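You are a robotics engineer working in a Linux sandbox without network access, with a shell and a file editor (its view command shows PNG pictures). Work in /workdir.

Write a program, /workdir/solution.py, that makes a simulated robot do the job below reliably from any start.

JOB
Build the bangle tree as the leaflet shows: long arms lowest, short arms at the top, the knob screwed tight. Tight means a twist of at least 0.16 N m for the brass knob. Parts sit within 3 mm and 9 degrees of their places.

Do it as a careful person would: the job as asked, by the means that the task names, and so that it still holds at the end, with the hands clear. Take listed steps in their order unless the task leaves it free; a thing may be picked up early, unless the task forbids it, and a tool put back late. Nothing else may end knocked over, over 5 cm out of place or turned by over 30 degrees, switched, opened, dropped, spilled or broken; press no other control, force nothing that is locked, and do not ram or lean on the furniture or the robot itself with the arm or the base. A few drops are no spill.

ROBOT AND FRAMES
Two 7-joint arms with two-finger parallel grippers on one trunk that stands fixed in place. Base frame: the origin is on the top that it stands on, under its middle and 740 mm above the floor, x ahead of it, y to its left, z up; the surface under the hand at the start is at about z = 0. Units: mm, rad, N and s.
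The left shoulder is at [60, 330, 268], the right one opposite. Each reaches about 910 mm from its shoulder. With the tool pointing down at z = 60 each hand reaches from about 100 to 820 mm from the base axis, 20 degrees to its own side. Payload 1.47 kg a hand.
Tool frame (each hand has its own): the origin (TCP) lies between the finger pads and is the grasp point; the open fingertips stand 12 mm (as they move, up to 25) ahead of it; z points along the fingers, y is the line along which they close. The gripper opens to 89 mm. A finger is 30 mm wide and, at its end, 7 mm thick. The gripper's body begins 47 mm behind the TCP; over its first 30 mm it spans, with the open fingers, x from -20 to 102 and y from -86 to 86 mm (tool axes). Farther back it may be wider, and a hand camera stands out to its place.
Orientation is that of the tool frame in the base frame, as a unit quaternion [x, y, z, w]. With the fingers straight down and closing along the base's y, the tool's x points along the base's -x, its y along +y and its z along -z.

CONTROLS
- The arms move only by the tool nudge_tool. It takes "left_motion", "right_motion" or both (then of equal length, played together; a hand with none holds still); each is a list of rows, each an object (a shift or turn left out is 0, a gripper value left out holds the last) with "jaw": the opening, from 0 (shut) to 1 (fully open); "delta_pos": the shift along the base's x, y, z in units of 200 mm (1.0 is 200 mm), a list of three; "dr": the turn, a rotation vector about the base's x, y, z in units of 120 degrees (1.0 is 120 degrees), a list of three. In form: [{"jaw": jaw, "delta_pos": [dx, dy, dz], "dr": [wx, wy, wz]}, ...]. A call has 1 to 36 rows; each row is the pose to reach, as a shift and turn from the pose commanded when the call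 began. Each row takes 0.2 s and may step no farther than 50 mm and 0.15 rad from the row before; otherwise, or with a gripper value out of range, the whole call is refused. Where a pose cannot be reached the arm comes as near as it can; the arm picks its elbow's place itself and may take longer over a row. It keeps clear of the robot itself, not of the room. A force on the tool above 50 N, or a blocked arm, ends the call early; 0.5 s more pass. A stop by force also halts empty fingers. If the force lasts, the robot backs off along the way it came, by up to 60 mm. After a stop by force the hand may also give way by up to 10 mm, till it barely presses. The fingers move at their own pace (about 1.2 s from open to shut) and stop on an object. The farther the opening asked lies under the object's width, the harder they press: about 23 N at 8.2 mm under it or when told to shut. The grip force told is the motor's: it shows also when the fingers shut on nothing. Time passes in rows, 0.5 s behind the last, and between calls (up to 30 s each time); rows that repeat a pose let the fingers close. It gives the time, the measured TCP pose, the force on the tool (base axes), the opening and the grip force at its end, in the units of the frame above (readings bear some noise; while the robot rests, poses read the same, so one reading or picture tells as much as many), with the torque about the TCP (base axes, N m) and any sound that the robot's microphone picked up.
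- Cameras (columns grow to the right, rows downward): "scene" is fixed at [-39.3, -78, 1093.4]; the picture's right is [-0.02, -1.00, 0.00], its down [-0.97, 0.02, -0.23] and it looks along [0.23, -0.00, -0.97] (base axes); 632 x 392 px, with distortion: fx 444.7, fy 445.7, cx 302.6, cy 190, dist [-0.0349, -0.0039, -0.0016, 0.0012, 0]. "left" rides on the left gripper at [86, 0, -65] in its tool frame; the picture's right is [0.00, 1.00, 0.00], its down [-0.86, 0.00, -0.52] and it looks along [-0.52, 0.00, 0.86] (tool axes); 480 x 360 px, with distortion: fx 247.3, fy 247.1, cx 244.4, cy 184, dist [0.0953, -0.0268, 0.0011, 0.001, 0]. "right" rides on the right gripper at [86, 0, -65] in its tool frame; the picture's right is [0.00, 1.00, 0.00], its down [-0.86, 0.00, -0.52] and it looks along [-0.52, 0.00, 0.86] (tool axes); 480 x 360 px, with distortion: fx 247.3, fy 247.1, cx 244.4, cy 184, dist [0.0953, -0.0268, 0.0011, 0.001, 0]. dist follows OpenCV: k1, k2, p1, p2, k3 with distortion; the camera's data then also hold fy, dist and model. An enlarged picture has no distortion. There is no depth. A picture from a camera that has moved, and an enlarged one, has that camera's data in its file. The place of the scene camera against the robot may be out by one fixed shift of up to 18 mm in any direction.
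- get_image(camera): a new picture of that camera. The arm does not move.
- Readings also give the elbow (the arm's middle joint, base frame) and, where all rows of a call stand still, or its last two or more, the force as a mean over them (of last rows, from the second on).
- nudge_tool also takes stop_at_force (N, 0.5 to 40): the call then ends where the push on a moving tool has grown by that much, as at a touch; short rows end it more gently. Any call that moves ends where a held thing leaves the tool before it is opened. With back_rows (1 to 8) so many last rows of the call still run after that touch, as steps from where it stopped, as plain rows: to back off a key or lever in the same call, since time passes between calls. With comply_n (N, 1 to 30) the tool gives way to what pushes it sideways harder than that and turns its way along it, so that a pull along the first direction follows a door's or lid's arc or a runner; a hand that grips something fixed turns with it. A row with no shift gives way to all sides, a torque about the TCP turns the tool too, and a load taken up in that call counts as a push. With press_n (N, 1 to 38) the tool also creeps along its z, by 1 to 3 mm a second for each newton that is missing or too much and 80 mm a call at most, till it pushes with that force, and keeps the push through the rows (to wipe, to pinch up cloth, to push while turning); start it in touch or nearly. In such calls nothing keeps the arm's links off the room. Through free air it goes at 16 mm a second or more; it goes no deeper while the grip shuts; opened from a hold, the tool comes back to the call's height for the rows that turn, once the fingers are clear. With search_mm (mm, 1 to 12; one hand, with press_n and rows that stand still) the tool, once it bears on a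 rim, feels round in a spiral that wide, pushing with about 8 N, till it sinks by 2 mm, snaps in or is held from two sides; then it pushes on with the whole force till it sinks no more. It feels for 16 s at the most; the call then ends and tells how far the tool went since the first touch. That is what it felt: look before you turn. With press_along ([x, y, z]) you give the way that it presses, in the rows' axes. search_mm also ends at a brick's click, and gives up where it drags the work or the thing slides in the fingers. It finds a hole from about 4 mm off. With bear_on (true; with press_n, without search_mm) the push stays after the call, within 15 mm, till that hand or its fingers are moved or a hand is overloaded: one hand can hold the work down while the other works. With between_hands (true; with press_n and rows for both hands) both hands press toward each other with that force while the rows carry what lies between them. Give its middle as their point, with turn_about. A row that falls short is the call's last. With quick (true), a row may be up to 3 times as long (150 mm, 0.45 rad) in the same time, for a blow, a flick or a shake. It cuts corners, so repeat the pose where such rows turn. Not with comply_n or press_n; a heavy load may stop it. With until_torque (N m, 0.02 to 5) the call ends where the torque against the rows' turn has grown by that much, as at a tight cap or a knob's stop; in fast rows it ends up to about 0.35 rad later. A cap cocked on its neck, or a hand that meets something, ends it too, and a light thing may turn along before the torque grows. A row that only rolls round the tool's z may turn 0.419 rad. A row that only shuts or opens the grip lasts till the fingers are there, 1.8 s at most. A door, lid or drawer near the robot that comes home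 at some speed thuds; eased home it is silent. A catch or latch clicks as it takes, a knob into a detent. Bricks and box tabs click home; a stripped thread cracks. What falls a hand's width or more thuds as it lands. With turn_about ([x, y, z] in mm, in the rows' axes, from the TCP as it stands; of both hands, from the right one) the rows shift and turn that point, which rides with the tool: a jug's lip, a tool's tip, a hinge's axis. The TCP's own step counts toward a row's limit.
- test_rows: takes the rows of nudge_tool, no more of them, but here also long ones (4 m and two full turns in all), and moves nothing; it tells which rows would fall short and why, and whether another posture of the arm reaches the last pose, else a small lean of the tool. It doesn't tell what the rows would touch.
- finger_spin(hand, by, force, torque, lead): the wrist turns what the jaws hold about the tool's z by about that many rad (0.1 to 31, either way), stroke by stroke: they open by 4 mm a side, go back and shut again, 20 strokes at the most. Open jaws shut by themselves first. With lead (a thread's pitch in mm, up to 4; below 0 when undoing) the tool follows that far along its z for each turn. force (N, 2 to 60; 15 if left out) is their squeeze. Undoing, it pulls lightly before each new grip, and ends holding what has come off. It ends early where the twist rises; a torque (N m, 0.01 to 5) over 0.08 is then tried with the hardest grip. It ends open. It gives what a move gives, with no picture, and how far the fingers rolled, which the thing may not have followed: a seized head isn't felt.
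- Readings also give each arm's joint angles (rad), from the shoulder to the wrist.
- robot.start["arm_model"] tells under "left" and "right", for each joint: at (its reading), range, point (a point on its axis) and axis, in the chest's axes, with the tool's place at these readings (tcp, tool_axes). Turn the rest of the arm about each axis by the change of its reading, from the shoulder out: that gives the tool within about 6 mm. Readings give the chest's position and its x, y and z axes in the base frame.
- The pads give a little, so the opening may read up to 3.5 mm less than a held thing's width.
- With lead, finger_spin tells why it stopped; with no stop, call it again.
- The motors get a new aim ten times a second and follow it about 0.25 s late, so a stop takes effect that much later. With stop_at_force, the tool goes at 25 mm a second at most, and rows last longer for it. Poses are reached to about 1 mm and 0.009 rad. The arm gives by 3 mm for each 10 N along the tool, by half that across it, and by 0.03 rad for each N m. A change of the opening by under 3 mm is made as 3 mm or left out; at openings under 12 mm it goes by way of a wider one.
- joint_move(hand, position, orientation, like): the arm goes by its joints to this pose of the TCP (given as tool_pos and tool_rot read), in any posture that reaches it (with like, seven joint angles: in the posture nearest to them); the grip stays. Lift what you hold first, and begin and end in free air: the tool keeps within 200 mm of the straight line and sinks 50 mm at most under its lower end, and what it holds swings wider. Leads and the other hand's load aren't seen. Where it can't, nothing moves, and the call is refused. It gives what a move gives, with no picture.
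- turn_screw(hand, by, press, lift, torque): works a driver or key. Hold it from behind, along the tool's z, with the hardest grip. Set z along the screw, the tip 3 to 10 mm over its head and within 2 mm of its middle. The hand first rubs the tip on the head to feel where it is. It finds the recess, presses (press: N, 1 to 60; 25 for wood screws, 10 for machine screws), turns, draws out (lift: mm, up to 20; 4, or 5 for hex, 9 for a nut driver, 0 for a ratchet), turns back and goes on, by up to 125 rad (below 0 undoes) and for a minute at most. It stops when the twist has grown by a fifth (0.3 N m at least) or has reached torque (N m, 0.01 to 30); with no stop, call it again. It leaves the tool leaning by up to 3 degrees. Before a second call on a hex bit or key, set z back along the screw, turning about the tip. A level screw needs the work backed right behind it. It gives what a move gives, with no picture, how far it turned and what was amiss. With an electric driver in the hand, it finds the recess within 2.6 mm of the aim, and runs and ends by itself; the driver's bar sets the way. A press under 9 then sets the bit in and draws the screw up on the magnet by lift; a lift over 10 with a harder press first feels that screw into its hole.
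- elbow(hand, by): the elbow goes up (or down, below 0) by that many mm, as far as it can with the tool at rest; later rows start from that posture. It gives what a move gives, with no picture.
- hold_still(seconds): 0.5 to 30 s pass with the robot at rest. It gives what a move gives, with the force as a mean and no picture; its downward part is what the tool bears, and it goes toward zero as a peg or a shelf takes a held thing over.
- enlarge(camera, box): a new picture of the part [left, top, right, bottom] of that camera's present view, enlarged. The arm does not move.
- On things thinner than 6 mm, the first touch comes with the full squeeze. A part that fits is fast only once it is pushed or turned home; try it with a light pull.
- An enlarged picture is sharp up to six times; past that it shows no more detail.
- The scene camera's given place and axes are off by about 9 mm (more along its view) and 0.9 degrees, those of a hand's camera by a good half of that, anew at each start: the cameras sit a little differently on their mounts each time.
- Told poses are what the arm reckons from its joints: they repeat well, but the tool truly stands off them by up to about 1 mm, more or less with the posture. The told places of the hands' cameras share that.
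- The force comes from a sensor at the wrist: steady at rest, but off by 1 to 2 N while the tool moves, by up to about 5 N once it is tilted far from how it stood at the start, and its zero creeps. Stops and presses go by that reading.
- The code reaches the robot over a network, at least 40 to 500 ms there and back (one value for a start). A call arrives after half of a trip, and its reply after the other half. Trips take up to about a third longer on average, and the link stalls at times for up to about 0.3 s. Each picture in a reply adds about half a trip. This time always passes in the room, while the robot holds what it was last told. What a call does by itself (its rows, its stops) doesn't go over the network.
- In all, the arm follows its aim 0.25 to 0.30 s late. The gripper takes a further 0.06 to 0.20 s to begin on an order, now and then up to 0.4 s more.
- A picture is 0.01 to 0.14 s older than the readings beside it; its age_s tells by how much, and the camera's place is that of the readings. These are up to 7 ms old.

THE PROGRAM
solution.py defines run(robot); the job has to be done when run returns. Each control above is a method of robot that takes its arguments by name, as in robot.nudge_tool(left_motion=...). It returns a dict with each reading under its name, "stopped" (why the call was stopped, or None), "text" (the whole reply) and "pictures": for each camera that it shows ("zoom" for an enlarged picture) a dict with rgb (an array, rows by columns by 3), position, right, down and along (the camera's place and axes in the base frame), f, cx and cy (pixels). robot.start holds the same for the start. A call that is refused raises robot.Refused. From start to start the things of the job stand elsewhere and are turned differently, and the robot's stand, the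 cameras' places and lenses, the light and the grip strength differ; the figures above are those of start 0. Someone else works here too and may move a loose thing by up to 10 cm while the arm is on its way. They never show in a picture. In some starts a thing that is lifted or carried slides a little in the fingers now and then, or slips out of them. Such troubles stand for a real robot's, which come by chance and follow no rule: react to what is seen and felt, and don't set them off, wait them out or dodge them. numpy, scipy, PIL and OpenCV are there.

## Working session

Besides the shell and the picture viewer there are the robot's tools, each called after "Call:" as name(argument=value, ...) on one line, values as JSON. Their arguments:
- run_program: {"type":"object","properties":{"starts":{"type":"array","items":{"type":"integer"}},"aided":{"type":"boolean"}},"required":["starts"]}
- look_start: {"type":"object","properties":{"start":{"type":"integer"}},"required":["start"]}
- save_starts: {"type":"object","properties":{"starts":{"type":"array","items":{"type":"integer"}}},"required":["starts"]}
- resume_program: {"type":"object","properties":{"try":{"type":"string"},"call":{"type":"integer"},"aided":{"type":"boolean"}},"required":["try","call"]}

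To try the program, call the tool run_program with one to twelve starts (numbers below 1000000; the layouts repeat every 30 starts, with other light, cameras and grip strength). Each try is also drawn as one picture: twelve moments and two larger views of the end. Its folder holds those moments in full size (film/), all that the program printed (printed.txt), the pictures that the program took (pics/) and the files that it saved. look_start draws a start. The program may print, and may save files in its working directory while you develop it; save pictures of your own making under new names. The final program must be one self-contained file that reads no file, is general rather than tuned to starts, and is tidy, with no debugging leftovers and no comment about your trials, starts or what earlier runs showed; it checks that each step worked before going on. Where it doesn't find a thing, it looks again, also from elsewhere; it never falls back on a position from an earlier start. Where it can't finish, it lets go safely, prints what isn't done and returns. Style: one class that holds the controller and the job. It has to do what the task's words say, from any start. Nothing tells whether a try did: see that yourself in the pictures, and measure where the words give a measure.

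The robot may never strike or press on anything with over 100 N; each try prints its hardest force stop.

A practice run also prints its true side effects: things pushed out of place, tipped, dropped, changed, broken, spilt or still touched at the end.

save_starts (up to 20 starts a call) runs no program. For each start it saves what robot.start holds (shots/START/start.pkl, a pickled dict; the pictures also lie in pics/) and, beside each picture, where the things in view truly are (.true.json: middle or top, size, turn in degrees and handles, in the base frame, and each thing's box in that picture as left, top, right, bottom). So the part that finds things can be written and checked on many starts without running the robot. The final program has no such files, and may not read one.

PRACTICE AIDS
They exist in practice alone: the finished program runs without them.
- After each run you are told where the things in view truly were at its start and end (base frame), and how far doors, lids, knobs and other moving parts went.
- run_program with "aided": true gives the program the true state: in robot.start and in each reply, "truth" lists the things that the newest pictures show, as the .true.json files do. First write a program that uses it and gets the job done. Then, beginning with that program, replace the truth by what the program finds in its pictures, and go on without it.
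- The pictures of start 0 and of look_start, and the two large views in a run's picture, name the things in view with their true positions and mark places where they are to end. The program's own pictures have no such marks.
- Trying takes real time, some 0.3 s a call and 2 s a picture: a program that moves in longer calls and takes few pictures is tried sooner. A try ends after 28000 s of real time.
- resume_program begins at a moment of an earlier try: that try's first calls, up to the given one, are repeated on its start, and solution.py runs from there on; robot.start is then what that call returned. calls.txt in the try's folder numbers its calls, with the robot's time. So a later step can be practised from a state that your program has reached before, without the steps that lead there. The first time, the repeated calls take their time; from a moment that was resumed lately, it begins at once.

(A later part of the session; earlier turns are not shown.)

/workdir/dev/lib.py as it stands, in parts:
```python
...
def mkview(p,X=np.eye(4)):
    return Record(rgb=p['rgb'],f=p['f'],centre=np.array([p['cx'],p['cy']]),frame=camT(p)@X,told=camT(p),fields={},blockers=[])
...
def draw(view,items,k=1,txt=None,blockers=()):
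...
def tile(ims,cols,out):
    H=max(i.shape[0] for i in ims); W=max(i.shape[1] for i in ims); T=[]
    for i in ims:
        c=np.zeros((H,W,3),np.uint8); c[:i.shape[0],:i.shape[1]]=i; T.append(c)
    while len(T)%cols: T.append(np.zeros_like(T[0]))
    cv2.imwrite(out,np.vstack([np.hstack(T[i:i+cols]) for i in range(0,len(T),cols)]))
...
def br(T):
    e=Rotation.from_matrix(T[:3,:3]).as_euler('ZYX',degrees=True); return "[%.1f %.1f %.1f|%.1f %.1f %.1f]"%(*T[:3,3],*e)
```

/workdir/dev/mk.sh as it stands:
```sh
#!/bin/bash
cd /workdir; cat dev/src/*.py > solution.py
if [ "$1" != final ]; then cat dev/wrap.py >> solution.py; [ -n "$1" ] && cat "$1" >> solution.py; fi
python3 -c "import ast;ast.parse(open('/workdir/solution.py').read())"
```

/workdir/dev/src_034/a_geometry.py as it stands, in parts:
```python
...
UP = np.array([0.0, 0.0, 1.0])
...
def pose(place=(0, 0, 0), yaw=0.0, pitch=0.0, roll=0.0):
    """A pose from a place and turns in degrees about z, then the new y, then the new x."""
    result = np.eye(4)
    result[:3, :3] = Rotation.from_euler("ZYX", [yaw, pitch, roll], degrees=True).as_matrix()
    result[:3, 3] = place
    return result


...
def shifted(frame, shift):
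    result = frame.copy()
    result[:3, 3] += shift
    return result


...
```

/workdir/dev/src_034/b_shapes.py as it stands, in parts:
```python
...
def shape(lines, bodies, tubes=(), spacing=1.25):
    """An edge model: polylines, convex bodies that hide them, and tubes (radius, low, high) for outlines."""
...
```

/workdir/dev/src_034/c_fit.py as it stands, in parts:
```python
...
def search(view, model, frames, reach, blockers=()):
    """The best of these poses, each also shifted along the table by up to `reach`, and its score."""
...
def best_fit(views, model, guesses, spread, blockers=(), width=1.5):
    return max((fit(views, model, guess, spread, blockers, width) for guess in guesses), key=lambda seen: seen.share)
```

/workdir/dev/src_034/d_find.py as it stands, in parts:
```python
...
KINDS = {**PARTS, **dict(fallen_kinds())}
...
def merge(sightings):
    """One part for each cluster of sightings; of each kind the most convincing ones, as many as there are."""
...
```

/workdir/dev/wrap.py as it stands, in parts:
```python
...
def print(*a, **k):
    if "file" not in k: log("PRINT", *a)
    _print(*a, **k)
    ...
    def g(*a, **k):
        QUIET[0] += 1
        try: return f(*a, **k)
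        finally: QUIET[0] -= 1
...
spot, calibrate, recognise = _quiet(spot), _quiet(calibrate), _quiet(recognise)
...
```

```bash
cd /workdir; cp -r dev/src dev/src_036; dev/mk.sh final; wc -l solution.py; awk 'length>120' solution.py | wc -l; python3 -m pyflakes solution.py 2>&1 | head; grep -n "open(\|pickle\|import \|truth\|start [0-9]\|trial\|debug" solution.py; sed -n 1,180p solution.py
```

```text
1888 solution.py
0
python3.13: No module named pyflakes
6:from contextlib import suppress
7:from functools import lru_cache
8:from itertools import product
9:from types import SimpleNamespace as Record
11:import cv2
12:import numpy as np
13:from numpy.linalg import inv, norm
14:from scipy.optimize import least_squares
15:from scipy.spatial import ConvexHull
16:from scipy.spatial.transform import Rotation
"""Builds the bangle tree: dish, three hubs with four arms each, two spools and the knob.

Poses are 4 x 4 matrices in the base frame (mm). Parts are found by colour, then measured by
laying edge models of them over enlarged pictures from the hand cameras.
"""
from contextlib import suppress
from functools import lru_cache
from itertools import product
from types import SimpleNamespace as Record

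import cv2
import numpy as np
from numpy.linalg import inv, norm
from scipy.optimize import least_squares
from scipy.spatial import ConvexHull
from scipy.spatial.transform import Rotation

UP = np.array([0.0, 0.0, 1.0])


# ------------------------------------------------------------------ poses

def pose(place=(0, 0, 0), yaw=0.0, pitch=0.0, roll=0.0):
    """A pose from a place and turns in degrees about z, then the new y, then the new x."""
    result = np.eye(4)
    result[:3, :3] = Rotation.from_euler("ZYX", [yaw, pitch, roll], degrees=True).as_matrix()
    result[:3, 3] = place
    return result


def from_vector(vector):
    """A pose from a shift and a rotation vector."""
    result = np.eye(4)
    result[:3, :3] = cv2.Rodrigues(np.array(vector[3:], float))[0]
    result[:3, 3] = vector[:3]
    return result


def to_vector(frame):
    return np.r_[frame[:3, 3], Rotation.from_matrix(frame[:3, :3]).as_rotvec()]


def carry(frame, points):
    return np.asarray(points, float) @ frame[:3, :3].T + frame[:3, 3]


def shifted(frame, shift):
    result = frame.copy()
    result[:3, 3] += shift
    return result


def heading(vector):
    return np.degrees(np.arctan2(vector[1], vector[0]))


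def wrap(angle, period=360.0):
    return (angle + period / 2) % period - period / 2


# ------------------------------------------------------------------ shapes

def box(xs, ys, zs):
    return np.array(list(product(xs, ys, zs)), float)


def ring(radius, z, count=24, start=0.0, end=360.0):
    angles = np.radians(np.linspace(start, end, count + 1))
    return np.c_[radius * np.cos(angles), radius * np.sin(angles), np.full(count + 1, float(z))]


def drum(radius, low, high):
    return np.r_[ring(radius, low), ring(radius, high)]


def square(half, z):
    return np.array([[half, half, z], [-half, half, z], [-half, -half, z], [half, -half, z], [half, half, z]])


def faces(corners):
    """The planes (outward normal, offset) that bound the convex body with these corners."""
    return np.unique(ConvexHull(corners).equations.round(6), axis=0)


def solid(pieces):
    return {"pieces": pieces, "bodies": [faces(piece) for piece in pieces], "corners": np.vstack(pieces)}


def altered(record, **changes):
    return Record(**{**vars(record), **changes})


def shape(lines, bodies, tubes=(), spacing=1.25):
    """An edge model: polylines, convex bodies that hide them, and tubes (radius, low, high) for outlines."""
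    points, tangents = [], []
    for line in lines:
        line = np.array(line, float)
        for a, b in zip(line[:-1], line[1:]):
            count = max(1, round(norm(b - a) / spacing))
            points += [a + (b - a) * (i + 0.5) / count for i in range(count)]
            tangents += [(b - a) / norm(b - a)] * count
    return Record(points=np.reshape(points, (-1, 3)), tangents=np.reshape(tangents, (-1, 3)), tubes=tubes,
                  spacing=spacing, rest=np.eye(4), **solid(bodies))


def lying(model, turn, middle):
    """The model turned and at rest on the table, with the point of its axis at the height `middle` over the origin."""
    rest = turn @ pose(-middle * UP)
    rest[2, 3] -= carry(rest, model.corners)[:, 2].min()
    return altered(model, points=carry(rest, model.points), tangents=model.tangents @ rest[:3, :3].T, rest=rest,
                   middle=carry(rest, middle * UP), **solid([carry(rest, piece) for piece in model.pieces]))


def arm_shape(length, head=7.25, half=8.0, bar=4.0, top=17.9, foot=1.8, knee=15.35, hook_x=8.7, hook_z=27.9,
              tip_x=-0.1, tip_z=26.0, toe_x=2.8, toe_z=4.7):
    """An arm along x with its head at the low end and its hook up."""
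    a, b, e = -length / 2, -length / 2 + head, length / 2
    lines = [[(a, -half, top), (a, half, top)], [(a, -half, foot), (a, half, foot)],
             [(e - knee, -bar, top), (e - knee, bar, top)], [(e - toe_x, -bar, toe_z), (e - toe_x, bar, toe_z)]]
    for side in (-1, 1):
        w, n = side * half, side * bar
        lines += [[(a, w, z), (b, w, z), (b, n, z), (e - knee, n, z)] for z in (foot, top)]
        lines += [[(x, w, foot), (x, w, top)] for x in (a, b)]
        lines += [[(e - knee, n, top), (e - hook_x, n, hook_z)], [(e - hook_x + 2, n, 28.5), (e - 2, n, 28.5)],
                  [(e - tip_x, n, tip_z), (e - toe_x, n, toe_z), (e - knee, n, foot)]]
    profile = ((knee, foot), (knee, top), (hook_x, hook_z), (2, 28.5), (tip_x, tip_z), (toe_x, toe_z))
    hook = np.array([(e - x, y, z) for y in (-bar, bar) for x, z in profile])
    bodies = [box((a, b), (-half, half), (foot, top)), box((a, e - knee), (-bar, bar), (foot, top)), hook]
    return shape(lines, bodies)


def hub_shape(hole_turn, rim=29.0, top=22.0, hole=4.8, inner=11.1, outer=18.9, half=8.3, neck=4.3, floor=4.0):
    """A hub with T-slots along x and y and a square hole."""
    lip, gap = np.sqrt(rim ** 2 - neck ** 2), np.degrees(np.arcsin(neck / rim))
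    side = [(lip, neck, top), (outer, neck, top), (outer, half, top), (inner, half, top)]
    slot = side + [(x, -y, z) for x, y, z in side[::-1]]
    slot += [(lip, -neck, floor), (lip, neck, floor), (lip, neck, top)]
    lines = [carry(pose(yaw=hole_turn), square(hole, z)) for z in (0, top)] + [ring(rim, 0, 96)]
    for turn in range(0, 360, 90):
        lines += [carry(pose(yaw=turn), slot), ring(rim, top, 30, turn + gap, turn + 90 - gap)]
    return shape(lines, [drum(rim - 0.35, 0, top)], [(rim, 0, top)])


def spool_shape(rim=24.0, top=32.0, flange=4.5, waist=13.1, hole=7.0):
    lines = [ring(rim, z, 96) for z in (0, flange, top - flange, top)] + [ring(hole, z, 48) for z in (0, top)]
    tubes = [(rim, 0, flange), (rim, top - flange, top), (waist, flange, top - flange)]
    return shape(lines, [drum(*tube) for tube in tubes], tubes)


def dish_shape(rim=56.0, inside=51.8, edge=13.0, boss=15.8, top=40.0, hole=7.0, low=0.2, brim=39.5):
    lines = [ring(rim, low, 128), ring(rim, edge, 128), ring(inside, edge, 128), ring(boss, brim, 64),
             ring(hole, top, 48)]
    tubes = [(rim, low, edge), (boss, edge, brim)]
    return shape(lines, [drum(*tube) for tube in tubes], tubes, spacing=2.0)


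def knob_shape(rim=23.0, flange=3.9, body=14.55, shoulder=19.8, crown=11.0, brow=24.6, top=27.0, hole=3.2):
    lines = [ring(rim, 0, 96), ring(rim, flange, 96), ring(body, flange, 64), ring(body, shoulder, 64),
             ring(hole, 0, 16)]
    tubes = [(rim, 0, flange), (body, flange, shoulder)]
    return shape(lines, [drum(*tubes[0]), np.r_[drum(*tubes[1]), ring(crown, brow), [top * UP]]], tubes)


def post_shape(low=16.0, half=4.45, shoulder=181.9, stud=3.0, stud_low=186.0, stud_high=194.5, tip=2.07, top=196.0):
    """The square post with its threaded stud, from the height `low` up."""
    lines = [[corner, corner + UP * (shoulder - low)] for corner in square(half, low)[:4]]
    lines += [square(half, shoulder), ring(tip, top, 12)]
    shaft = np.r_[square(half, low), square(half, shoulder), square(stud, stud_low - 1)]
    return shape(lines, [shaft, drum(stud, shoulder, stud_high)], [(stud, stud_low, stud_high)])


def foot_shape(rim=74.68, top=15.7, low=3.1):
    post = post_shape()
    disc = shape([ring(rim, top, 160), ring(rim, low, 160)], [drum(rim, low, top)], spacing=3.0)
    return altered(post, points=np.r_[disc.points, post.points], tangents=np.r_[disc.tangents, post.tangents],
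                   **solid(disc.pieces + post.pieces))


# ------------------------------------------------------------------ measuring in pictures
```

```bash
cd /workdir; cat dev/src/d_find.py dev/src/f_room.py | grep -n '"""\|#' | cut -c1-140
```

```text
1:# ------------------------------------------------------------------ finding things
12:# rings: the radii and the height of circles to look for; period: the turn after which it looks the same, 0 for any;
13:# width and floor: how wide it is for the fingers, and how far these stay above the table.
28:    """The ways in which a dropped part may lie, each a kind of its own. Askew is any way that no model fits."""
61:    """Per pixel log(red / green), log(blue / green) and log(green), each less that of the table top."""
87:    """The pixels that a part covers."""
96:    """Places where circles of these radii show at that height."""
117:    """The middle and the long axis of each patch that has the colour and about the size of such a part."""
132:    """Whether the part's colour is there, with that share of wood around it.
135:    """
151:    """For each end of an arm: 2 if it shows within `slack` mm of its place, -1 if it doesn't, 0 if that is hidden."""
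170:    """The fit of a part that stands on the table near one of these poses, or None if it isn't plainly there."""
182:    """The parts of these kinds that a picture shows standing on the table."""
198:    """How well a part's outline agrees with the patch of its colour, from 0 to 1."""
206:    """How a part lies that a close picture shows at about that pose, or None if there is no such part."""
228:    """One part for each cluster of sightings; of each kind the most convincing ones, as many as there are."""
241:    """Turns a small motion in the axes of `frame` into the same motion in the axes that it is given in."""
247:    """For each hand the correction of its camera's told pose that makes the views agree on the parts."""
270:# ------------------------------------------------------------------ what stands in the way
287:    """A map of heights under convex bodies given by their corners."""
301:    """The pixels that show the table top, or parts of the job on it."""
308:    """Heights of what is no part of the job, and where the table is bare.
311:    """
335:    """How far the fingertips stand ahead of the grasp point."""
340:    """The two fingers as convex bodies in the tool frame: pad, backing and linkage."""
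363:    """Points all over the surface of convex bodies."""
380:    """Points on the underside of the forearm's end, which stands off the tool's axis on the side of the elbow.
383:    """
401:    """The map of heights grown by each of the margins."""
407:    """The widest of the margins that the points keep from everything, or 0."""
417:    """The path raised, in one rise and one fall, so that the points that move with the tool pass over the heights."""
```

Call:
run_program(starts=[30,31,32,35,41,44])

```text
start 30: the program ran to its end; ended at 1716 s after 1390 calls; force stops 0; side effects: none; picture: runs/037_start30/film.png
truly, at the start (base frame, mm): marble foot middle [303.0, -72.0, 98.0], turned 58.0 degrees; pin dish middle [429.0, -261.0, 20.0], turned 165.0 degrees; pale hub middle [118.0, -210.0, 11.0], turned 179.0 degrees; long arm middle [454.0, -16.0, 14.0], turned -113.0 degrees; long arm middle [391.0, 71.0, 14.0], turned 3.0 degrees; long arm middle [469.0, 154.0, 14.0], turned 4.0 degrees; long arm middle [541.0, 238.0, 14.0], turned 171.0 degrees; spool middle [551.0, -411.0, 16.0], turned -8.0 degrees; dark hub middle [248.0, -384.0, 11.0], turned 7.0 degrees; medium arm middle [426.0, 267.0, 14.0], turned -115.0 degrees; medium arm middle [331.0, 296.0, 14.0], turned -159.0 degrees; medium arm middle [122.0, -5.0, 14.0], turned -1.0 degrees; medium arm middle [121.0, 60.0, 14.0], turned 18.0 degrees; spool middle [219.0, -268.0, 16.0], turned -12.0 degrees; pale hub middle [301.0, -228.0, 11.0], turned 79.0 degrees; short arm middle [226.0, 81.0, 14.0], turned -29.0 degrees
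truly, at the end (base frame, mm): marble foot middle [303.0, -72.0, 98.0], turned 58.0 degrees; pin dish middle [303.0, -72.0, 36.0], turned 133.0 degrees; pale hub middle [303.0, -72.0, 175.0], turned 148.0 degrees; long arm middle [357.0, -106.0, 73.0], turned -32.0 degrees; long arm middle [336.0, -19.0, 73.0], turned 59.0 degrees; long arm middle [270.0, -126.0, 73.0], turned -121.0 degrees; long arm middle [249.0, -40.0, 73.0], turned 148.0 degrees; spool middle [303.0, -72.0, 94.0], turned 81.0 degrees; dark hub middle [303.0, -72.0, 121.0], turned 103.0 degrees; medium arm middle [316.0, -124.0, 127.0], turned -77.0 degrees; medium arm middle [251.0, -85.0, 127.0], turned -167.0 degrees; medium arm middle [356.0, -60.0, 127.0], turned 13.0 degrees; medium arm middle [291.0, -20.0, 127.0], turned 103.0 degrees; spool middle [304.0, -72.0, 148.0], turned -29.0 degrees; pale hub middle [303.0, -72.0, 67.0], turned 149.0 degrees; short arm middle [266.0, -48.0, 181.0], turned 148.0 degrees
Setback: the long arm isn't where it was
Setback: the long arm has shifted in the fingers
Setback: the right hand didn't get there: stopped in row 7 (right hand): the held thing left the tool; the commanded pose is now the measured one
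Setback: the short arm has shifted in the fingers
The tree is built and its knob is tight.

start 31: the program ran to its end; ended at 2272 s after 1676 calls; force stops 0; side effects: none; picture: runs/037_start31/film.png
truly, at the start (base frame, mm): marble foot middle [339.0, -46.0, 98.0], turned -92.0 degrees; pin dish middle [434.0, -198.0, 20.0], turned 87.0 degrees; pale hub middle [177.0, -35.0, 11.0], turned -22.0 degrees; long arm middle [386.0, 106.0, 14.0], turned 161.0 degrees; long arm middle [393.0, 185.0, 14.0], turned 5.0 degrees; long arm middle [268.0, 127.0, 14.0], turned -92.0 degrees; long arm middle [422.0, 227.0, 14.0], turned 2.0 degrees; spool middle [220.0, -170.0, 16.0], turned 104.0 degrees; dark hub middle [490.0, -394.0, 11.0], turned -82.0 degrees; medium arm middle [474.0, 291.0, 14.0], turned 15.0 degrees; medium arm middle [490.0, 348.0, 14.0], turned -163.0 degrees; medium arm middle [166.0, 61.0, 14.0], turned 144.0 degrees; medium arm middle [34.0, 100.0, 14.0], turned 103.0 degrees; spool middle [300.0, -315.0, 16.0], turned -16.0 degrees; pale hub middle [306.0, -408.0, 11.0], turned -104.0 degrees; short arm middle [313.0, 256.0, 14.0], turned -27.0 degrees
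truly, at the end (base frame, mm): marble foot middle [338.0, -46.0, 98.0], turned -93.0 degrees; pin dish middle [338.0, -46.0, 36.0], turned 99.0 degrees; pale hub middle [338.0, -45.0, 67.0], turned -3.0 degrees; long arm middle [342.0, 18.0, 73.0], turned 87.0 degrees; long arm middle [401.0, -49.0, 73.0], turned -3.0 degrees; long arm middle [275.0, -42.0, 73.0], turned 177.0 degrees; long arm middle [335.0, -108.0, 73.0], turned -93.0 degrees; spool middle [338.0, -45.0, 94.0], turned 5.0 degrees; dark hub middle [338.0, -46.0, 121.0], turned 42.0 degrees; medium arm middle [374.0, -85.0, 127.0], turned -48.0 degrees; medium arm middle [302.0, -5.0, 127.0], turned 132.0 degrees; medium arm middle [378.0, -10.0, 127.0], turned 42.0 degrees; medium arm middle [298.0, -81.0, 127.0], turned -138.0 degrees; spool middle [338.0, -45.0, 148.0], turned 26.0 degrees; pale hub middle [338.0, -45.0, 175.0], turned -5.0 degrees; short arm middle [334.0, -89.0, 181.0], turned -95.0 degrees
Setback: the right hand didn't get there: stopped in row 10 (right hand): the held thing left the tool; the commanded pose is now the measured one
Setback: there is no way past the camera's pole
Setback: there is no way past the camera's pole
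Setback: the left hand didn't get there: stopped in row 4 (left hand): the held thing left the tool; the commanded pose is now the measured one
Setback: the medium arm isn't where it was
Setback: the pale hub isn't where it was
Setback: the pale hub isn't where it was
Setback: the pale hub isn't where it was
Setback: the pale hub isn't where it was
Setback: the pale hub isn't where it was
Setback: the pale hub isn't where it was
Setback: the pale hub isn't where it was
Setback: the pale hub isn't where it was
Setback: the pale hub isn't where it was
The tree is built and its knob is tight.

start 32: the program ran to its end; ended at 1875 s after 1309 calls; force stops 0; side effects: none; picture: runs/037_start32/film.png
truly, at the start (base frame, mm): marble foot middle [280.0, -95.0, 98.0], turned -90.0 degrees; pin dish middle [371.0, -268.0, 20.0], turned -109.0 degrees; long arm middle [355.0, 59.0, 14.0], turned 4.0 degrees; long arm middle [337.0, 98.0, 14.0], turned -5.0 degrees; long arm middle [322.0, 200.0, 14.0], turned -10.0 degrees; long arm middle [463.0, 224.0, 14.0], turned 152.0 degrees; spool middle [412.0, -76.0, 16.0], turned 65.0 degrees; dark hub middle [481.0, -458.0, 11.0], turned -97.0 degrees; medium arm middle [472.0, 150.0, 14.0], turned -3.0 degrees; medium arm middle [304.0, 305.0, 14.0], turned 43.0 degrees; medium arm middle [364.0, 14.0, 14.0], turned 3.0 degrees; medium arm middle [141.0, 89.0, 14.0], turned -10.0 degrees; spool middle [199.0, -229.0, 16.0], turned 62.0 degrees; pale hub middle [317.0, -487.0, 11.0], turned 26.0 degrees; short arm middle [143.0, 153.0, 14.0], turned -14.0 degrees; short arm middle [268.0, 244.0, 14.0], turned -4.0 degrees
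truly, at the end (base frame, mm): marble foot middle [279.0, -95.0, 98.0], turned -92.0 degrees; pin dish middle [280.0, -96.0, 36.0], turned -96.0 degrees; pale hub middle [279.0, -95.0, 175.0], turned -92.0 degrees; long arm middle [217.0, -92.0, 73.0], turned 178.0 degrees; long arm middle [343.0, -97.0, 73.0], turned -2.0 degrees; long arm middle [282.0, -32.0, 73.0], turned 88.0 degrees; long arm middle [277.0, -158.0, 73.0], turned -92.0 degrees; spool middle [279.0, -95.0, 94.0], turned -11.0 degrees; dark hub middle [280.0, -95.0, 121.0], turned -137.0 degrees; medium arm middle [316.0, -134.0, 127.0], turned -47.0 degrees; medium arm middle [240.0, -131.0, 127.0], turned -137.0 degrees; medium arm middle [319.0, -59.0, 127.0], turned 43.0 degrees; medium arm middle [243.0, -56.0, 127.0], turned 133.0 degrees; spool middle [280.0, -95.0, 148.0], turned 65.0 degrees; pale hub middle [280.0, -95.0, 67.0], turned -2.0 degrees; short arm middle [278.0, -139.0, 181.0], turned -92.0 degrees
The tree is built and its knob is tight.

start 35: the program ran to its end; ended at 1942 s after 1359 calls; force stops 0; side effects: none; picture: runs/037_start35/film.png
truly, at the start (base frame, mm): marble foot middle [275.0, -52.0, 98.0], turned 89.0 degrees; pin dish middle [428.0, -72.0, 20.0], turned 179.0 degrees; pale hub middle [124.0, 38.0, 11.0], turned 74.0 degrees; long arm middle [334.0, 131.0, 14.0], turned 124.0 degrees; long arm middle [415.0, 52.0, 14.0], turned -98.0 degrees; long arm middle [446.0, 217.0, 14.0], turned -37.0 degrees; long arm middle [321.0, 254.0, 14.0], turned -5.0 degrees; spool middle [175.0, -195.0, 16.0], turned 8.0 degrees; dark hub middle [431.0, -343.0, 11.0], turned 132.0 degrees; medium arm middle [337.0, 317.0, 14.0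], turned 27.0 degrees; medium arm middle [445.0, 409.0, 14.0], turned -19.0 degrees; medium arm middle [145.0, 160.0, 14.0], turned -3.0 degrees; medium arm middle [238.0, 156.0, 14.0], turned 131.0 degrees; spool middle [265.0, -393.0, 16.0], turned -176.0 degrees; pale hub middle [270.0, -306.0, 11.0], turned -104.0 degrees; short arm middle [195.0, 241.0, 14.0], turned -28.0 degrees
truly, at the end (base frame, mm): marble foot middle [276.0, -52.0, 98.0], turned 88.0 degrees; pin dish middle [276.0, -52.0, 36.0], turned 110.0 degrees; pale hub middle [276.0, -52.0, 175.0], turned 89.0 degrees; long arm middle [276.0, 11.0, 73.0], turned 90.0 degrees; long arm middle [339.0, -52.0, 73.0], turned 0.0 degrees; long arm middle [213.0, -51.0, 73.0], turned 180.0 degrees; long arm middle [275.0, -115.0, 73.0], turned -90.0 degrees; spool middle [277.0, -52.0, 148.0], turned 52.0 degrees; dark hub middle [275.0, -52.0, 121.0], turned 134.0 degrees; medium arm middle [237.0, -89.0, 127.0], turned -136.0 degrees; medium arm middle [313.0, -90.0, 127.0], turned -46.0 degrees; medium arm middle [238.0, -13.0, 127.0], turned 134.0 degrees; medium arm middle [314.0, -14.0, 127.0], turned 44.0 degrees; spool middle [275.0, -51.0, 94.0], turned -176.0 degrees; pale hub middle [276.0, -52.0, 67.0], turned -90.0 degrees; short arm middle [274.0, -96.0, 181.0], turned -91.0 degrees
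Setback: the long arm isn't where it was
Setback: the long arm has shifted in the fingers
Setback: the short arm has shifted in the fingers
The tree is built and its knob is tight.

start 41: the program ran to its end; ended at 1590 s after 1267 calls; force stops 0; side effects: none; picture: runs/037_start41/film.png
truly, at the start (base frame, mm): marble foot middle [315.0, -57.0, 98.0], turned -89.0 degrees; pin dish middle [194.0, -378.0, 20.0], turned -11.0 degrees; pale hub middle [444.0, -55.0, 11.0], turned -69.0 degrees; long arm middle [485.0, 56.0, 14.0], turned -90.0 degrees; long arm middle [426.0, 144.0, 14.0], turned -7.0 degrees; long arm middle [466.0, 213.0, 14.0], turned 4.0 degrees; long arm middle [335.0, 203.0, 14.0], turned -1.0 degrees; spool middle [336.0, -187.0, 16.0], turned -102.0 degrees; dark hub middle [209.0, -213.0, 11.0], turned -68.0 degrees; medium arm middle [392.0, 280.0, 14.0], turned 4.0 degrees; medium arm middle [443.0, 385.0, 14.0], turned 0.0 degrees; medium arm middle [267.0, 90.0, 14.0], turned -20.0 degrees; medium arm middle [104.0, 88.0, 14.0], turned -28.0 degrees; spool middle [171.0, -42.0, 16.0], turned 178.0 degrees; pale hub middle [503.0, -339.0, 11.0], turned 58.0 degrees; short arm middle [315.0, 160.0, 14.0], turned -1.0 degrees
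truly, at the end (base frame, mm): marble foot middle [315.0, -57.0, 98.0], turned -94.0 degrees; pin dish middle [316.0, -57.0, 36.0], turned 91.0 degrees; pale hub middle [316.0, -57.0, 175.0], turned -94.0 degrees; long arm middle [252.0, -52.0, 73.0], turned 176.0 degrees; long arm middle [320.0, 6.0, 73.0], turned 86.0 degrees; long arm middle [378.0, -62.0, 73.0], turned -4.0 degrees; long arm middle [310.0, -120.0, 73.0], turned -94.0 degrees; spool middle [316.0, -58.0, 94.0], turned -163.0 degrees; dark hub middle [316.0, -57.0, 121.0], turned -48.0 degrees; medium arm middle [352.0, -97.0, 127.0], turned -48.0 degrees; medium arm middle [279.0, -18.0, 127.0], turned 132.0 degrees; medium arm middle [356.0, -21.0, 127.0], turned 42.0 degrees; medium arm middle [276.0, -94.0, 127.0], turned -138.0 degrees; spool middle [316.0, -57.0, 148.0], turned 176.0 degrees; pale hub middle [315.0, -57.0, 67.0], turned 175.0 degrees; short arm middle [313.0, -101.0, 181.0], turned -94.0 degrees
Setback: the fingers missed the long arm
The tree is built and its knob is tight.

start 44: the program ran to its end; ended at 1887 s after 1311 calls; force stops 0; side effects: none; picture: runs/037_start44/film.png
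truly, at the start (base frame, mm): marble foot middle [269.0, -385.0, 98.0], turned 113.0 degrees; pin dish middle [416.0, -563.0, 20.0], turned 98.0 degrees; pale hub middle [441.0, -435.0, 11.0], turned -51.0 degrees; long arm middle [450.0, -258.0, 14.0], turned -121.0 degrees; long arm middle [364.0, -153.0, 14.0], turned -160.0 degrees; long arm middle [425.0, -93.0, 14.0], turned -8.0 degrees; long arm middle [386.0, -15.0, 14.0], turned 13.0 degrees; spool middle [54.0, -611.0, 16.0], turned 20.0 degrees; dark hub middle [220.0, -568.0, 11.0], turned 53.0 degrees; medium arm middle [289.0, -32.0, 14.0], turned -77.0 degrees; medium arm middle [399.0, 72.0, 14.0], turned 172.0 degrees; medium arm middle [334.0, -245.0, 14.0], turned 2.0 degrees; medium arm middle [230.0, -215.0, 14.0], turned 9.0 degrees; spool middle [308.0, -545.0, 16.0], turned -94.0 degrees; pale hub middle [243.0, -665.0, 11.0], turned -171.0 degrees; short arm middle [155.0, -132.0, 14.0], turned 176.0 degrees
truly, at the end (base frame, mm): marble foot middle [340.0, -504.0, 98.0], turned 99.0 degrees; pin dish middle [341.0, -503.0, 36.0], turned 152.0 degrees; pale hub middle [341.0, -504.0, 175.0], turned 99.0 degrees; long arm middle [278.0, -514.0, 73.0], turned -171.0 degrees; long arm middle [331.0, -441.0, 73.0], turned 99.0 degrees; long arm middle [403.0, -494.0, 73.0], turned 9.0 degrees; long arm middle [350.0, -566.0, 73.0], turned -81.0 degrees; spool middle [341.0, -504.0, 94.0], turned 30.0 degrees; dark hub middle [341.0, -504.0, 121.0], turned 55.0 degrees; medium arm middle [297.0, -473.0, 127.0], turned 145.0 degrees; medium arm middle [372.0, -460.0, 127.0], turned 55.0 degrees; medium arm middle [310.0, -548.0, 127.0], turned -125.0 degrees; medium arm middle [385.0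, -535.0, 127.0], turned -35.0 degrees; spool middle [341.0, -504.0, 148.0], turned -88.0 degrees; pale hub middle [341.0, -504.0, 67.0], turned -171.0 degrees; short arm middle [297.0, -511.0, 181.0], turned -171.0 degrees
Setback: the pale hub isn't where it was
The tree is built and its knob is tight.
```

```bash
cd /workdir; ls runs/037_start31; ls runs/037_start31/pics | wc -l; ls runs/037_start31/pics | head -5;  ls runs/037_start31/pics | tail -5; grep -n "enlarge" runs/037_start31/calls.txt | wc -l; grep "joint_move\|finger_spin" runs/037_start31/calls.txt | tr '\n' ';'
```

```text
calls.txt
film
film.png
pics
printed.txt
solution.py
448
000_left.json
000_left.png
000_right.json
000_right.png
000_scene.json
971_zoom.png
978_zoom.json
978_zoom.png
983_zoom.json
983_zoom.png
221
4 8.7 s joint_move;43 59.6 s joint_move;411 532.3 s joint_move;471 616.6 s joint_move;625 802.8 s joint_move;888 1145.3 s joint_move;1505 1924.5 s joint_move;1624 2056.4 s joint_move;1661 2160.1 s finger_spin;1662 2221.7 s finger_spin;1663 2255.4 s finger_spin;1676 2272.0 s joint_move;
```

View /workdir/runs/037_start31/film.png

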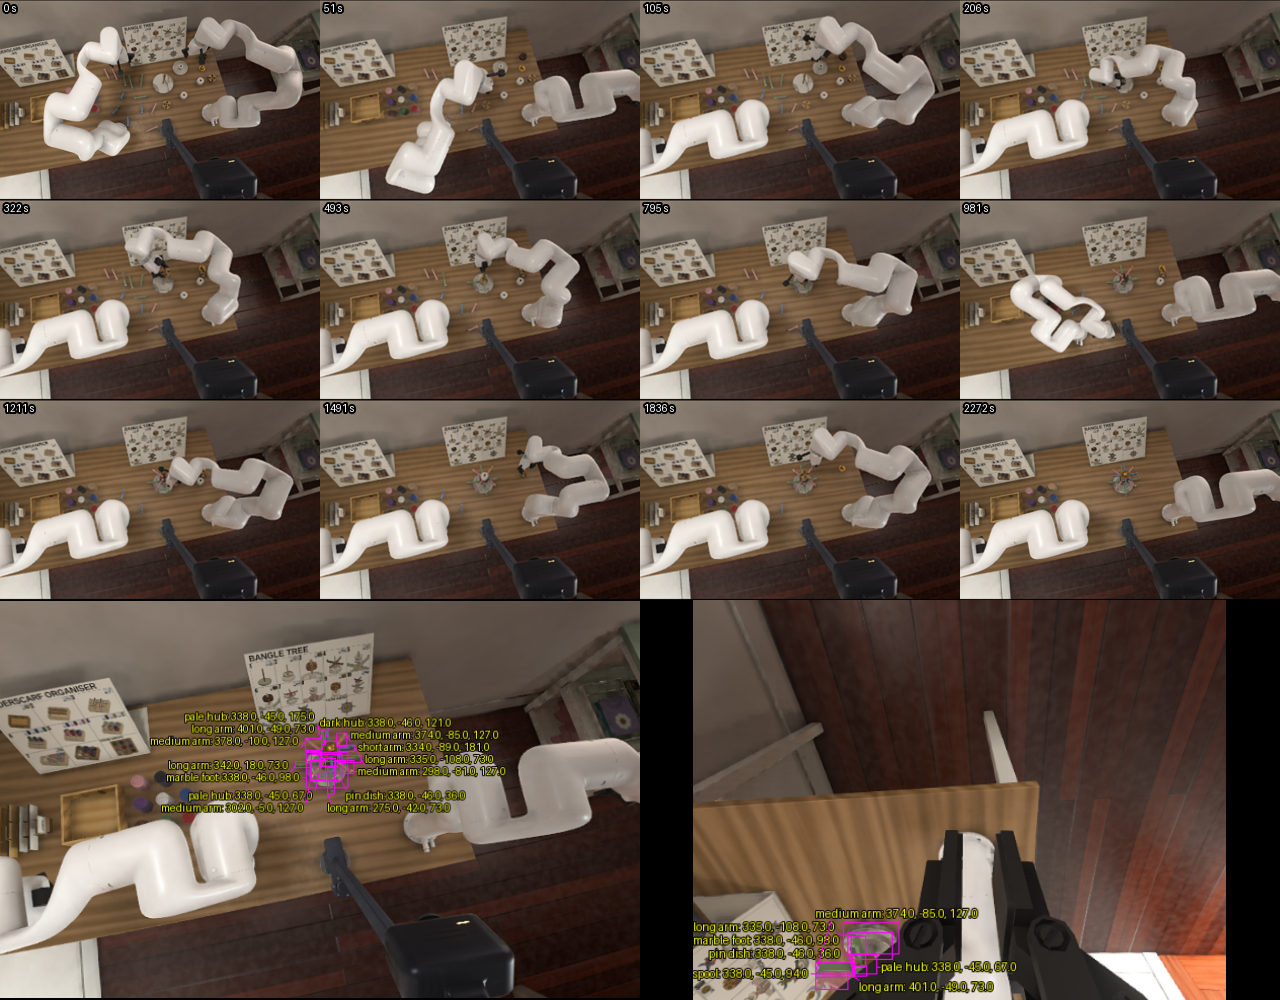

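```bash
cd /workdir; cat > dev/fv.py <<'E'
import sys,cv2,numpy as np,glob,re
run=f'/workdir/runs/{int(sys.argv[1]):03d}_start{sys.argv[2]}'; t0,t1=map(float,sys.argv[3:5]); cols=int(sys.argv[5]) if len(sys.argv)>5 else 6
T={int(l.split()[0]):float(l.split()[1]) for l in open(run+'/calls.txt') if l.strip()}
ims=[]
for f in sorted(glob.glob(run+'/pics/*_zoom.png'),key=lambda f:int(f.split('/')[-1].split('_')[0])):
    n=int(f.split('/')[-1].split('_')[0])
    if t0<=T.get(n,-1)<=t1:
        w=1440//cols; im=cv2.resize(cv2.imread(f),(w,w*3//4),interpolation=cv2.INTER_AREA); cv2.putText(im,f'{n} t{T[n]:.0f}',(3,14),0,.45,(0,255,255),1,cv2.LINE_AA); ims.append(im)
while len(ims)%cols: ims.append(np.zeros_like(ims[0]))
cv2.imwrite('/workdir/pics/a.png',np.vstack([np.hstack(ims[i:i+cols]) for i in range(0,len(ims),cols)])); print(len(ims))
E
python3 dev/fv.py 37 31 1230 1500 6
```

```text
30
```

View /workdir/pics/a.png

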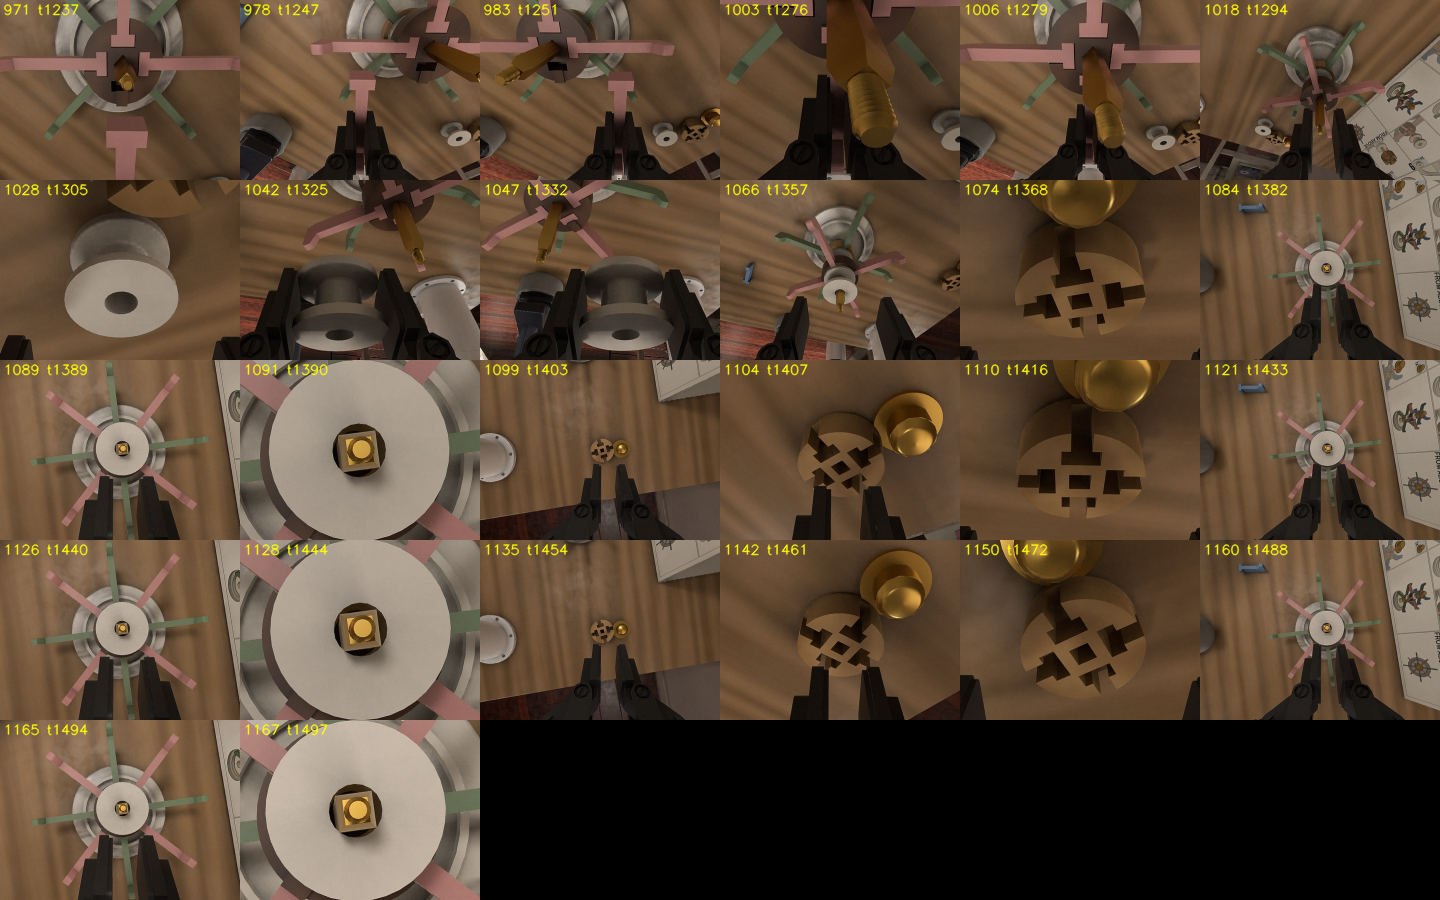

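```bash
cd /workdir; python3 dev/fv.py 37 31 1500 1860 7; cat runs/037_start31/pics/1074_zoom.json; sed -n 125,226p dev/src/d_find.py
```

```text
42
{"position": [455.1, -371.1, 121.8], "right": [-0.1082, -0.9941, -0.0002], "down": [-0.6878, 0.0748, 0.7221], "along": [-0.7178, 0.0784, -0.6918], "f": 651.8, "cx": 213.7, "cy": 245.6, "age_s": 0.031}        if 0.3 < len(points) * (project(view, points.mean(0))[1] / view.f) ** 2 / footprint < 2.5:
            middle, sides, angle = cv2.minAreaRect(points[:, :2].astype(np.float32))
            guesses.append(pose((*middle, 0), angle + 90 * (sides[1] > sides[0])))
    return guesses


def looks_right(view, kind, frame, wood):
    """Whether the part's colour is there, with that share of wood around it.

    A spool must also have a dark bore, and a hub that is upside down a plain back.
    """
    def light(radius, height):
        return lookup(tints(view)[..., 2], project(view, carry(frame, ring(radius, height, 48)))[0][None])

    inside = outline(view, kind, frame)
    if inside.sum() < 40 or colour_mask(view, KINDS[kind].colour)[inside].mean() < 0.3:
        return False
    around = (cv2.dilate(inside.astype(np.uint8), np.ones((15, 15))) > 0) & ~inside
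    if (colour_mask(view, "wood") & (tints(view)[..., 2] > -0.7))[around].mean() < wood:
        return False
    if "hub (" in kind:
        return np.ptp(np.percentile(light(15, 22), (15, 85))) < 0.25
    return kind != "spool" or np.median(light(3, 32)) < np.median(light(16, 32)) - 0.15


def end_votes(view, kind, frame, slack, blockers):
    """For each end of an arm: 2 if it shows within `slack` mm of its place, -1 if it doesn't, 0 if that is hidden."""
    model, hues, votes = KINDS[kind].shape, tints(view)[..., :2], np.zeros(2)
    body = hues[outline(view, kind, frame) & (view.rgb.max(2) > 50)]
    for end, sign in enumerate((-1, 1)):
        chosen = (np.abs(model.tangents[:, 1]) > 0.9) & (sign * model.points[:, 0] > KINDS[kind].length / 2 - 4)
        edge = altered(model, points=model.points[chosen], tangents=model.tangents[chosen])
        points, normals = visible_edges(view, edge, frame, blockers)
        if len(points) > 1 and len(body):
            pixels, depth = project(view, points)
            reach = slack * view.f / depth.mean()
            offsets, weights = edge_offsets(view, points, normals, reach / 2)
            inward = project(view, carry(frame, 9 * UP))[0] - pixels.mean(0)
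            inside = lookup(hues, (pixels + 1.3 * reach * inward / norm(inward))[None])[0]
            sharp = np.mean((weights > 0.6 * np.exp(-2 * (offsets / reach) ** 2)) & (np.abs(offsets) < reach)) >= 0.5
            votes[end] = 2 if sharp and np.median(norm(inside - np.median(body, 0), axis=1)) < 0.3 else -1
    return votes


def recognise(view, kind, guesses, reach):
    """The fit of a part that stands on the table near one of these poses, or None if it isn't plainly there."""
    model = KINDS[kind].shape
    frame, score = search(view, model, guesses, reach)
    if score < 0.45:
        return None
    result = fit([view], model, frame, ON_TABLE, width=2.5)
    share = result.count / max(len(visible_edges(view, model, result.frame, whole=True)[0]), 1)
    result.merit = score * share
    return result if share > 0.45 and looks_right(view, kind, result.frame, 0.15 if share > 0.8 else 0.4) else None


def spot(view, kinds):
    """The parts of these kinds that a picture shows standing on the table."""
    found = []
    for kind in kinds:
        about = KINDS[kind]
        turns = [flip + turn for flip in (0, 180) for turn in range(-12, 13, 3)]
        turns = turns if about.length else range(0, about.period or 1, 9)
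        reach = 12 if about.period else 3
        for guess in ring_guesses(view, *about.rings) if about.rings else blob_guesses(view, kind):
            inside = outline(view, kind, guess)
            if inside.sum() >= 40 and colour_mask(view, about.colour)[inside].mean() > 0.15:
                seen = recognise(view, kind, [guess @ pose(yaw=turn) for turn in turns], reach)
                found += [Record(kind=kind, frame=levelled(seen.frame), merit=seen.merit)] if seen else []
    return found


def overlap(view, kind, frame):
    """How well a part's outline agrees with the patch of its colour, from 0 to 1."""
    inside = outline(view, kind, frame)
    distances = cv2.distanceTransform((~inside).astype(np.uint8), cv2.DIST_L2, 3)
    patch = colour_mask(view, KINDS[kind].colour) & (distances < 14 * view.f / project(view, frame[:3, 3])[1])
    return (inside & patch).sum() / max((inside | patch).sum(), 1)


def identify(view, kind, guess):
    """How a part lies that a close picture shows at about that pose, or None if there is no such part."""
    options = []
    for lie, about in KINDS.items():
        if upright(lie) == kind and not about.askew:
            turns = [flip + turn for flip in (0, 180) for turn in range(-21, 22, 3)]
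            turns = turns if about.length else range(0, about.period or 1, 6)
            frame, _ = search(view, about.shape, [guess @ pose(yaw=turn) for turn in turns], 24)
            seen = recognise(view, lie, [frame @ pose(yaw=turn) for turn in (-2, 0, 2)], 3)
            if seen:
                merit = seen.share * overlap(view, lie, seen.frame) / (1 + (seen.frame[2, 3] / 5) ** 2)
                options.append(Record(kind=lie, frame=levelled(seen.frame), merit=merit))
    if not options and f"{kind} (askew)" in KINDS:
        patches = [patch for patch in blob_guesses(view, kind) if gap(patch, guess)[0] < 25]
        options = [Record(kind=f"{kind} (askew)", frame=guess, merit=0) for _ in patches]
    return max(options, key=lambda seen: seen.merit, default=None)


def levelled(frame):
    return pose((*frame[:2, 3], 0), heading(frame[:, 0]))
```

View /workdir/pics/a.png

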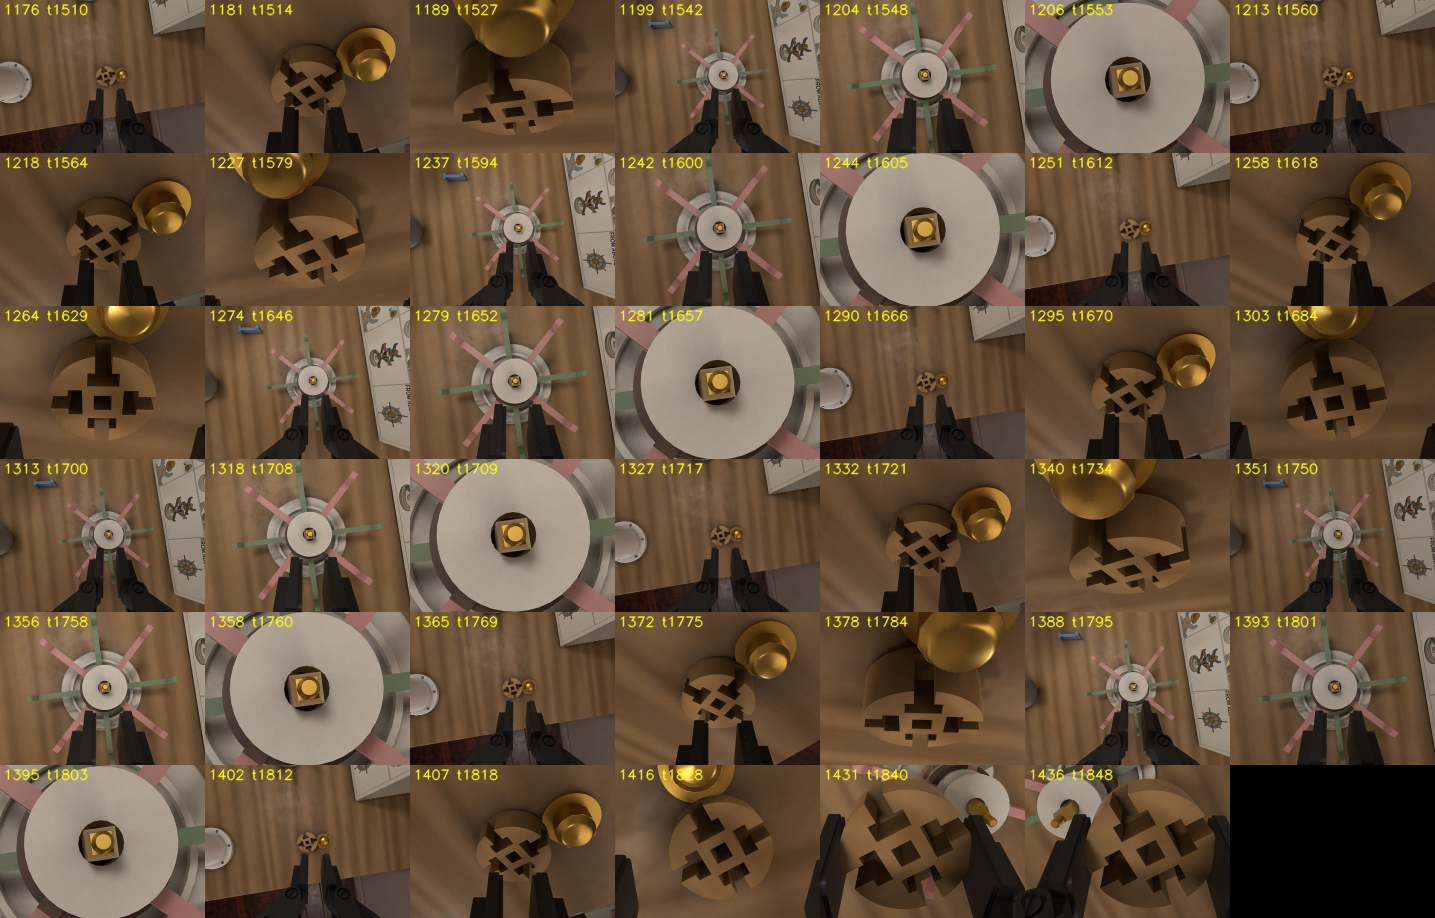

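```bash
cd /workdir/dev; cat > t_hub.py <<'E'
from lib import *
def load(n,run='/workdir/runs/037_start31'):
    p=json.load(open(f'{run}/pics/{n}_zoom.json')); p['rgb']=cv2.imread(f'{run}/pics/{n}_zoom.png')[:,:,::-1].copy(); return mkview(p)
v=load(1099); S=merge(spot(v,['pale hub','knob'])); print([(s.kind,br(s.frame),round(s.merit,2)) for s in S])
hub=[s for s in S if s.kind=='pale hub'][0]; knob=[s for s in S if s.kind=='knob']
m=KINDS['pale hub'].shape; ims=[]
for n in (1074,1110,1150,1189,1227,1264,1303,1340,1378,1416):
    v=load(n); out=[]
    for B in ([],[(KINDS['knob'].shape.bodies,k.frame) for k in knob]):
        v.blockers=B; turned=[hub.frame@pose(yaw=t) for t in range(0,90,6)]
        G=[search(v,m,[shifted(f,h*UP) for f in turned],r) for h,r in ((-3,10),(-.5,10),(1.5,10),(4,10),(.5,14))]
        s=best_fit([v],m,[g[0] for g in G],(5,5,3,.005,.005,.1)); out.append('%.2f/%d score %.2f'%(s.share,s.sighted,max(g[1] for g in G)))
    print(n,out,br(s.frame)); ims.append(draw(v,[(m,s.frame)]))
tile(ims[:6],3,'/workdir/pics/a.png')
E
python3 t_hub.py
```

```text
[('pale hub', '[355.9 -354.4 0.0|8.0 0.0 0.0]', np.float64(0.63)), ('knob', '[405.7 -358.7 0.0|-0.0 0.0 0.0]', np.float64(0.55))]
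1074 ['0.84/527 score 0.44', '0.85/514 score 0.49'] [351.7 -365.8 -2.0|8.2 -3.8 -1.1]
1110 ['0.85/535 score 0.46', '0.87/507 score 0.52'] [353.6 -365.3 -1.9|8.1 -4.0 -0.9]
1150 ['0.89/540 score 0.56', '0.89/540 score 0.58'] [351.3 -366.4 -1.5|8.1 -3.7 -1.0]
1189 ['0.78/542 score 0.42', '0.83/494 score 0.44'] [350.8 -365.6 -2.2|8.4 -3.9 -1.1]
1227 ['0.86/541 score 0.48', '0.86/541 score 0.53'] [350.1 -366.0 -2.1|98.2 1.1 -3.7]
1264 ['0.87/534 score 0.60', '0.87/517 score 0.60'] [354.5 -364.9 -1.3|8.0 -4.0 -0.8]
1303 ['0.88/528 score 0.59', '0.88/521 score 0.60'] [352.8 -366.3 -1.3|98.0 1.1 -3.7]
1340 ['0.85/541 score 0.45', '0.87/520 score 0.50'] [348.9 -365.4 -2.5|8.4 -3.7 -1.1]
1378 ['0.84/537 score 0.39', '0.89/482 score 0.40'] [352.4 -365.5 -2.4|8.3 -4.1 -1.0]
1416 ['0.94/438 score 0.70', '0.94/438 score 0.75'] [352.2 -367.2 0.1|8.0 -3.7 -0.8]
```

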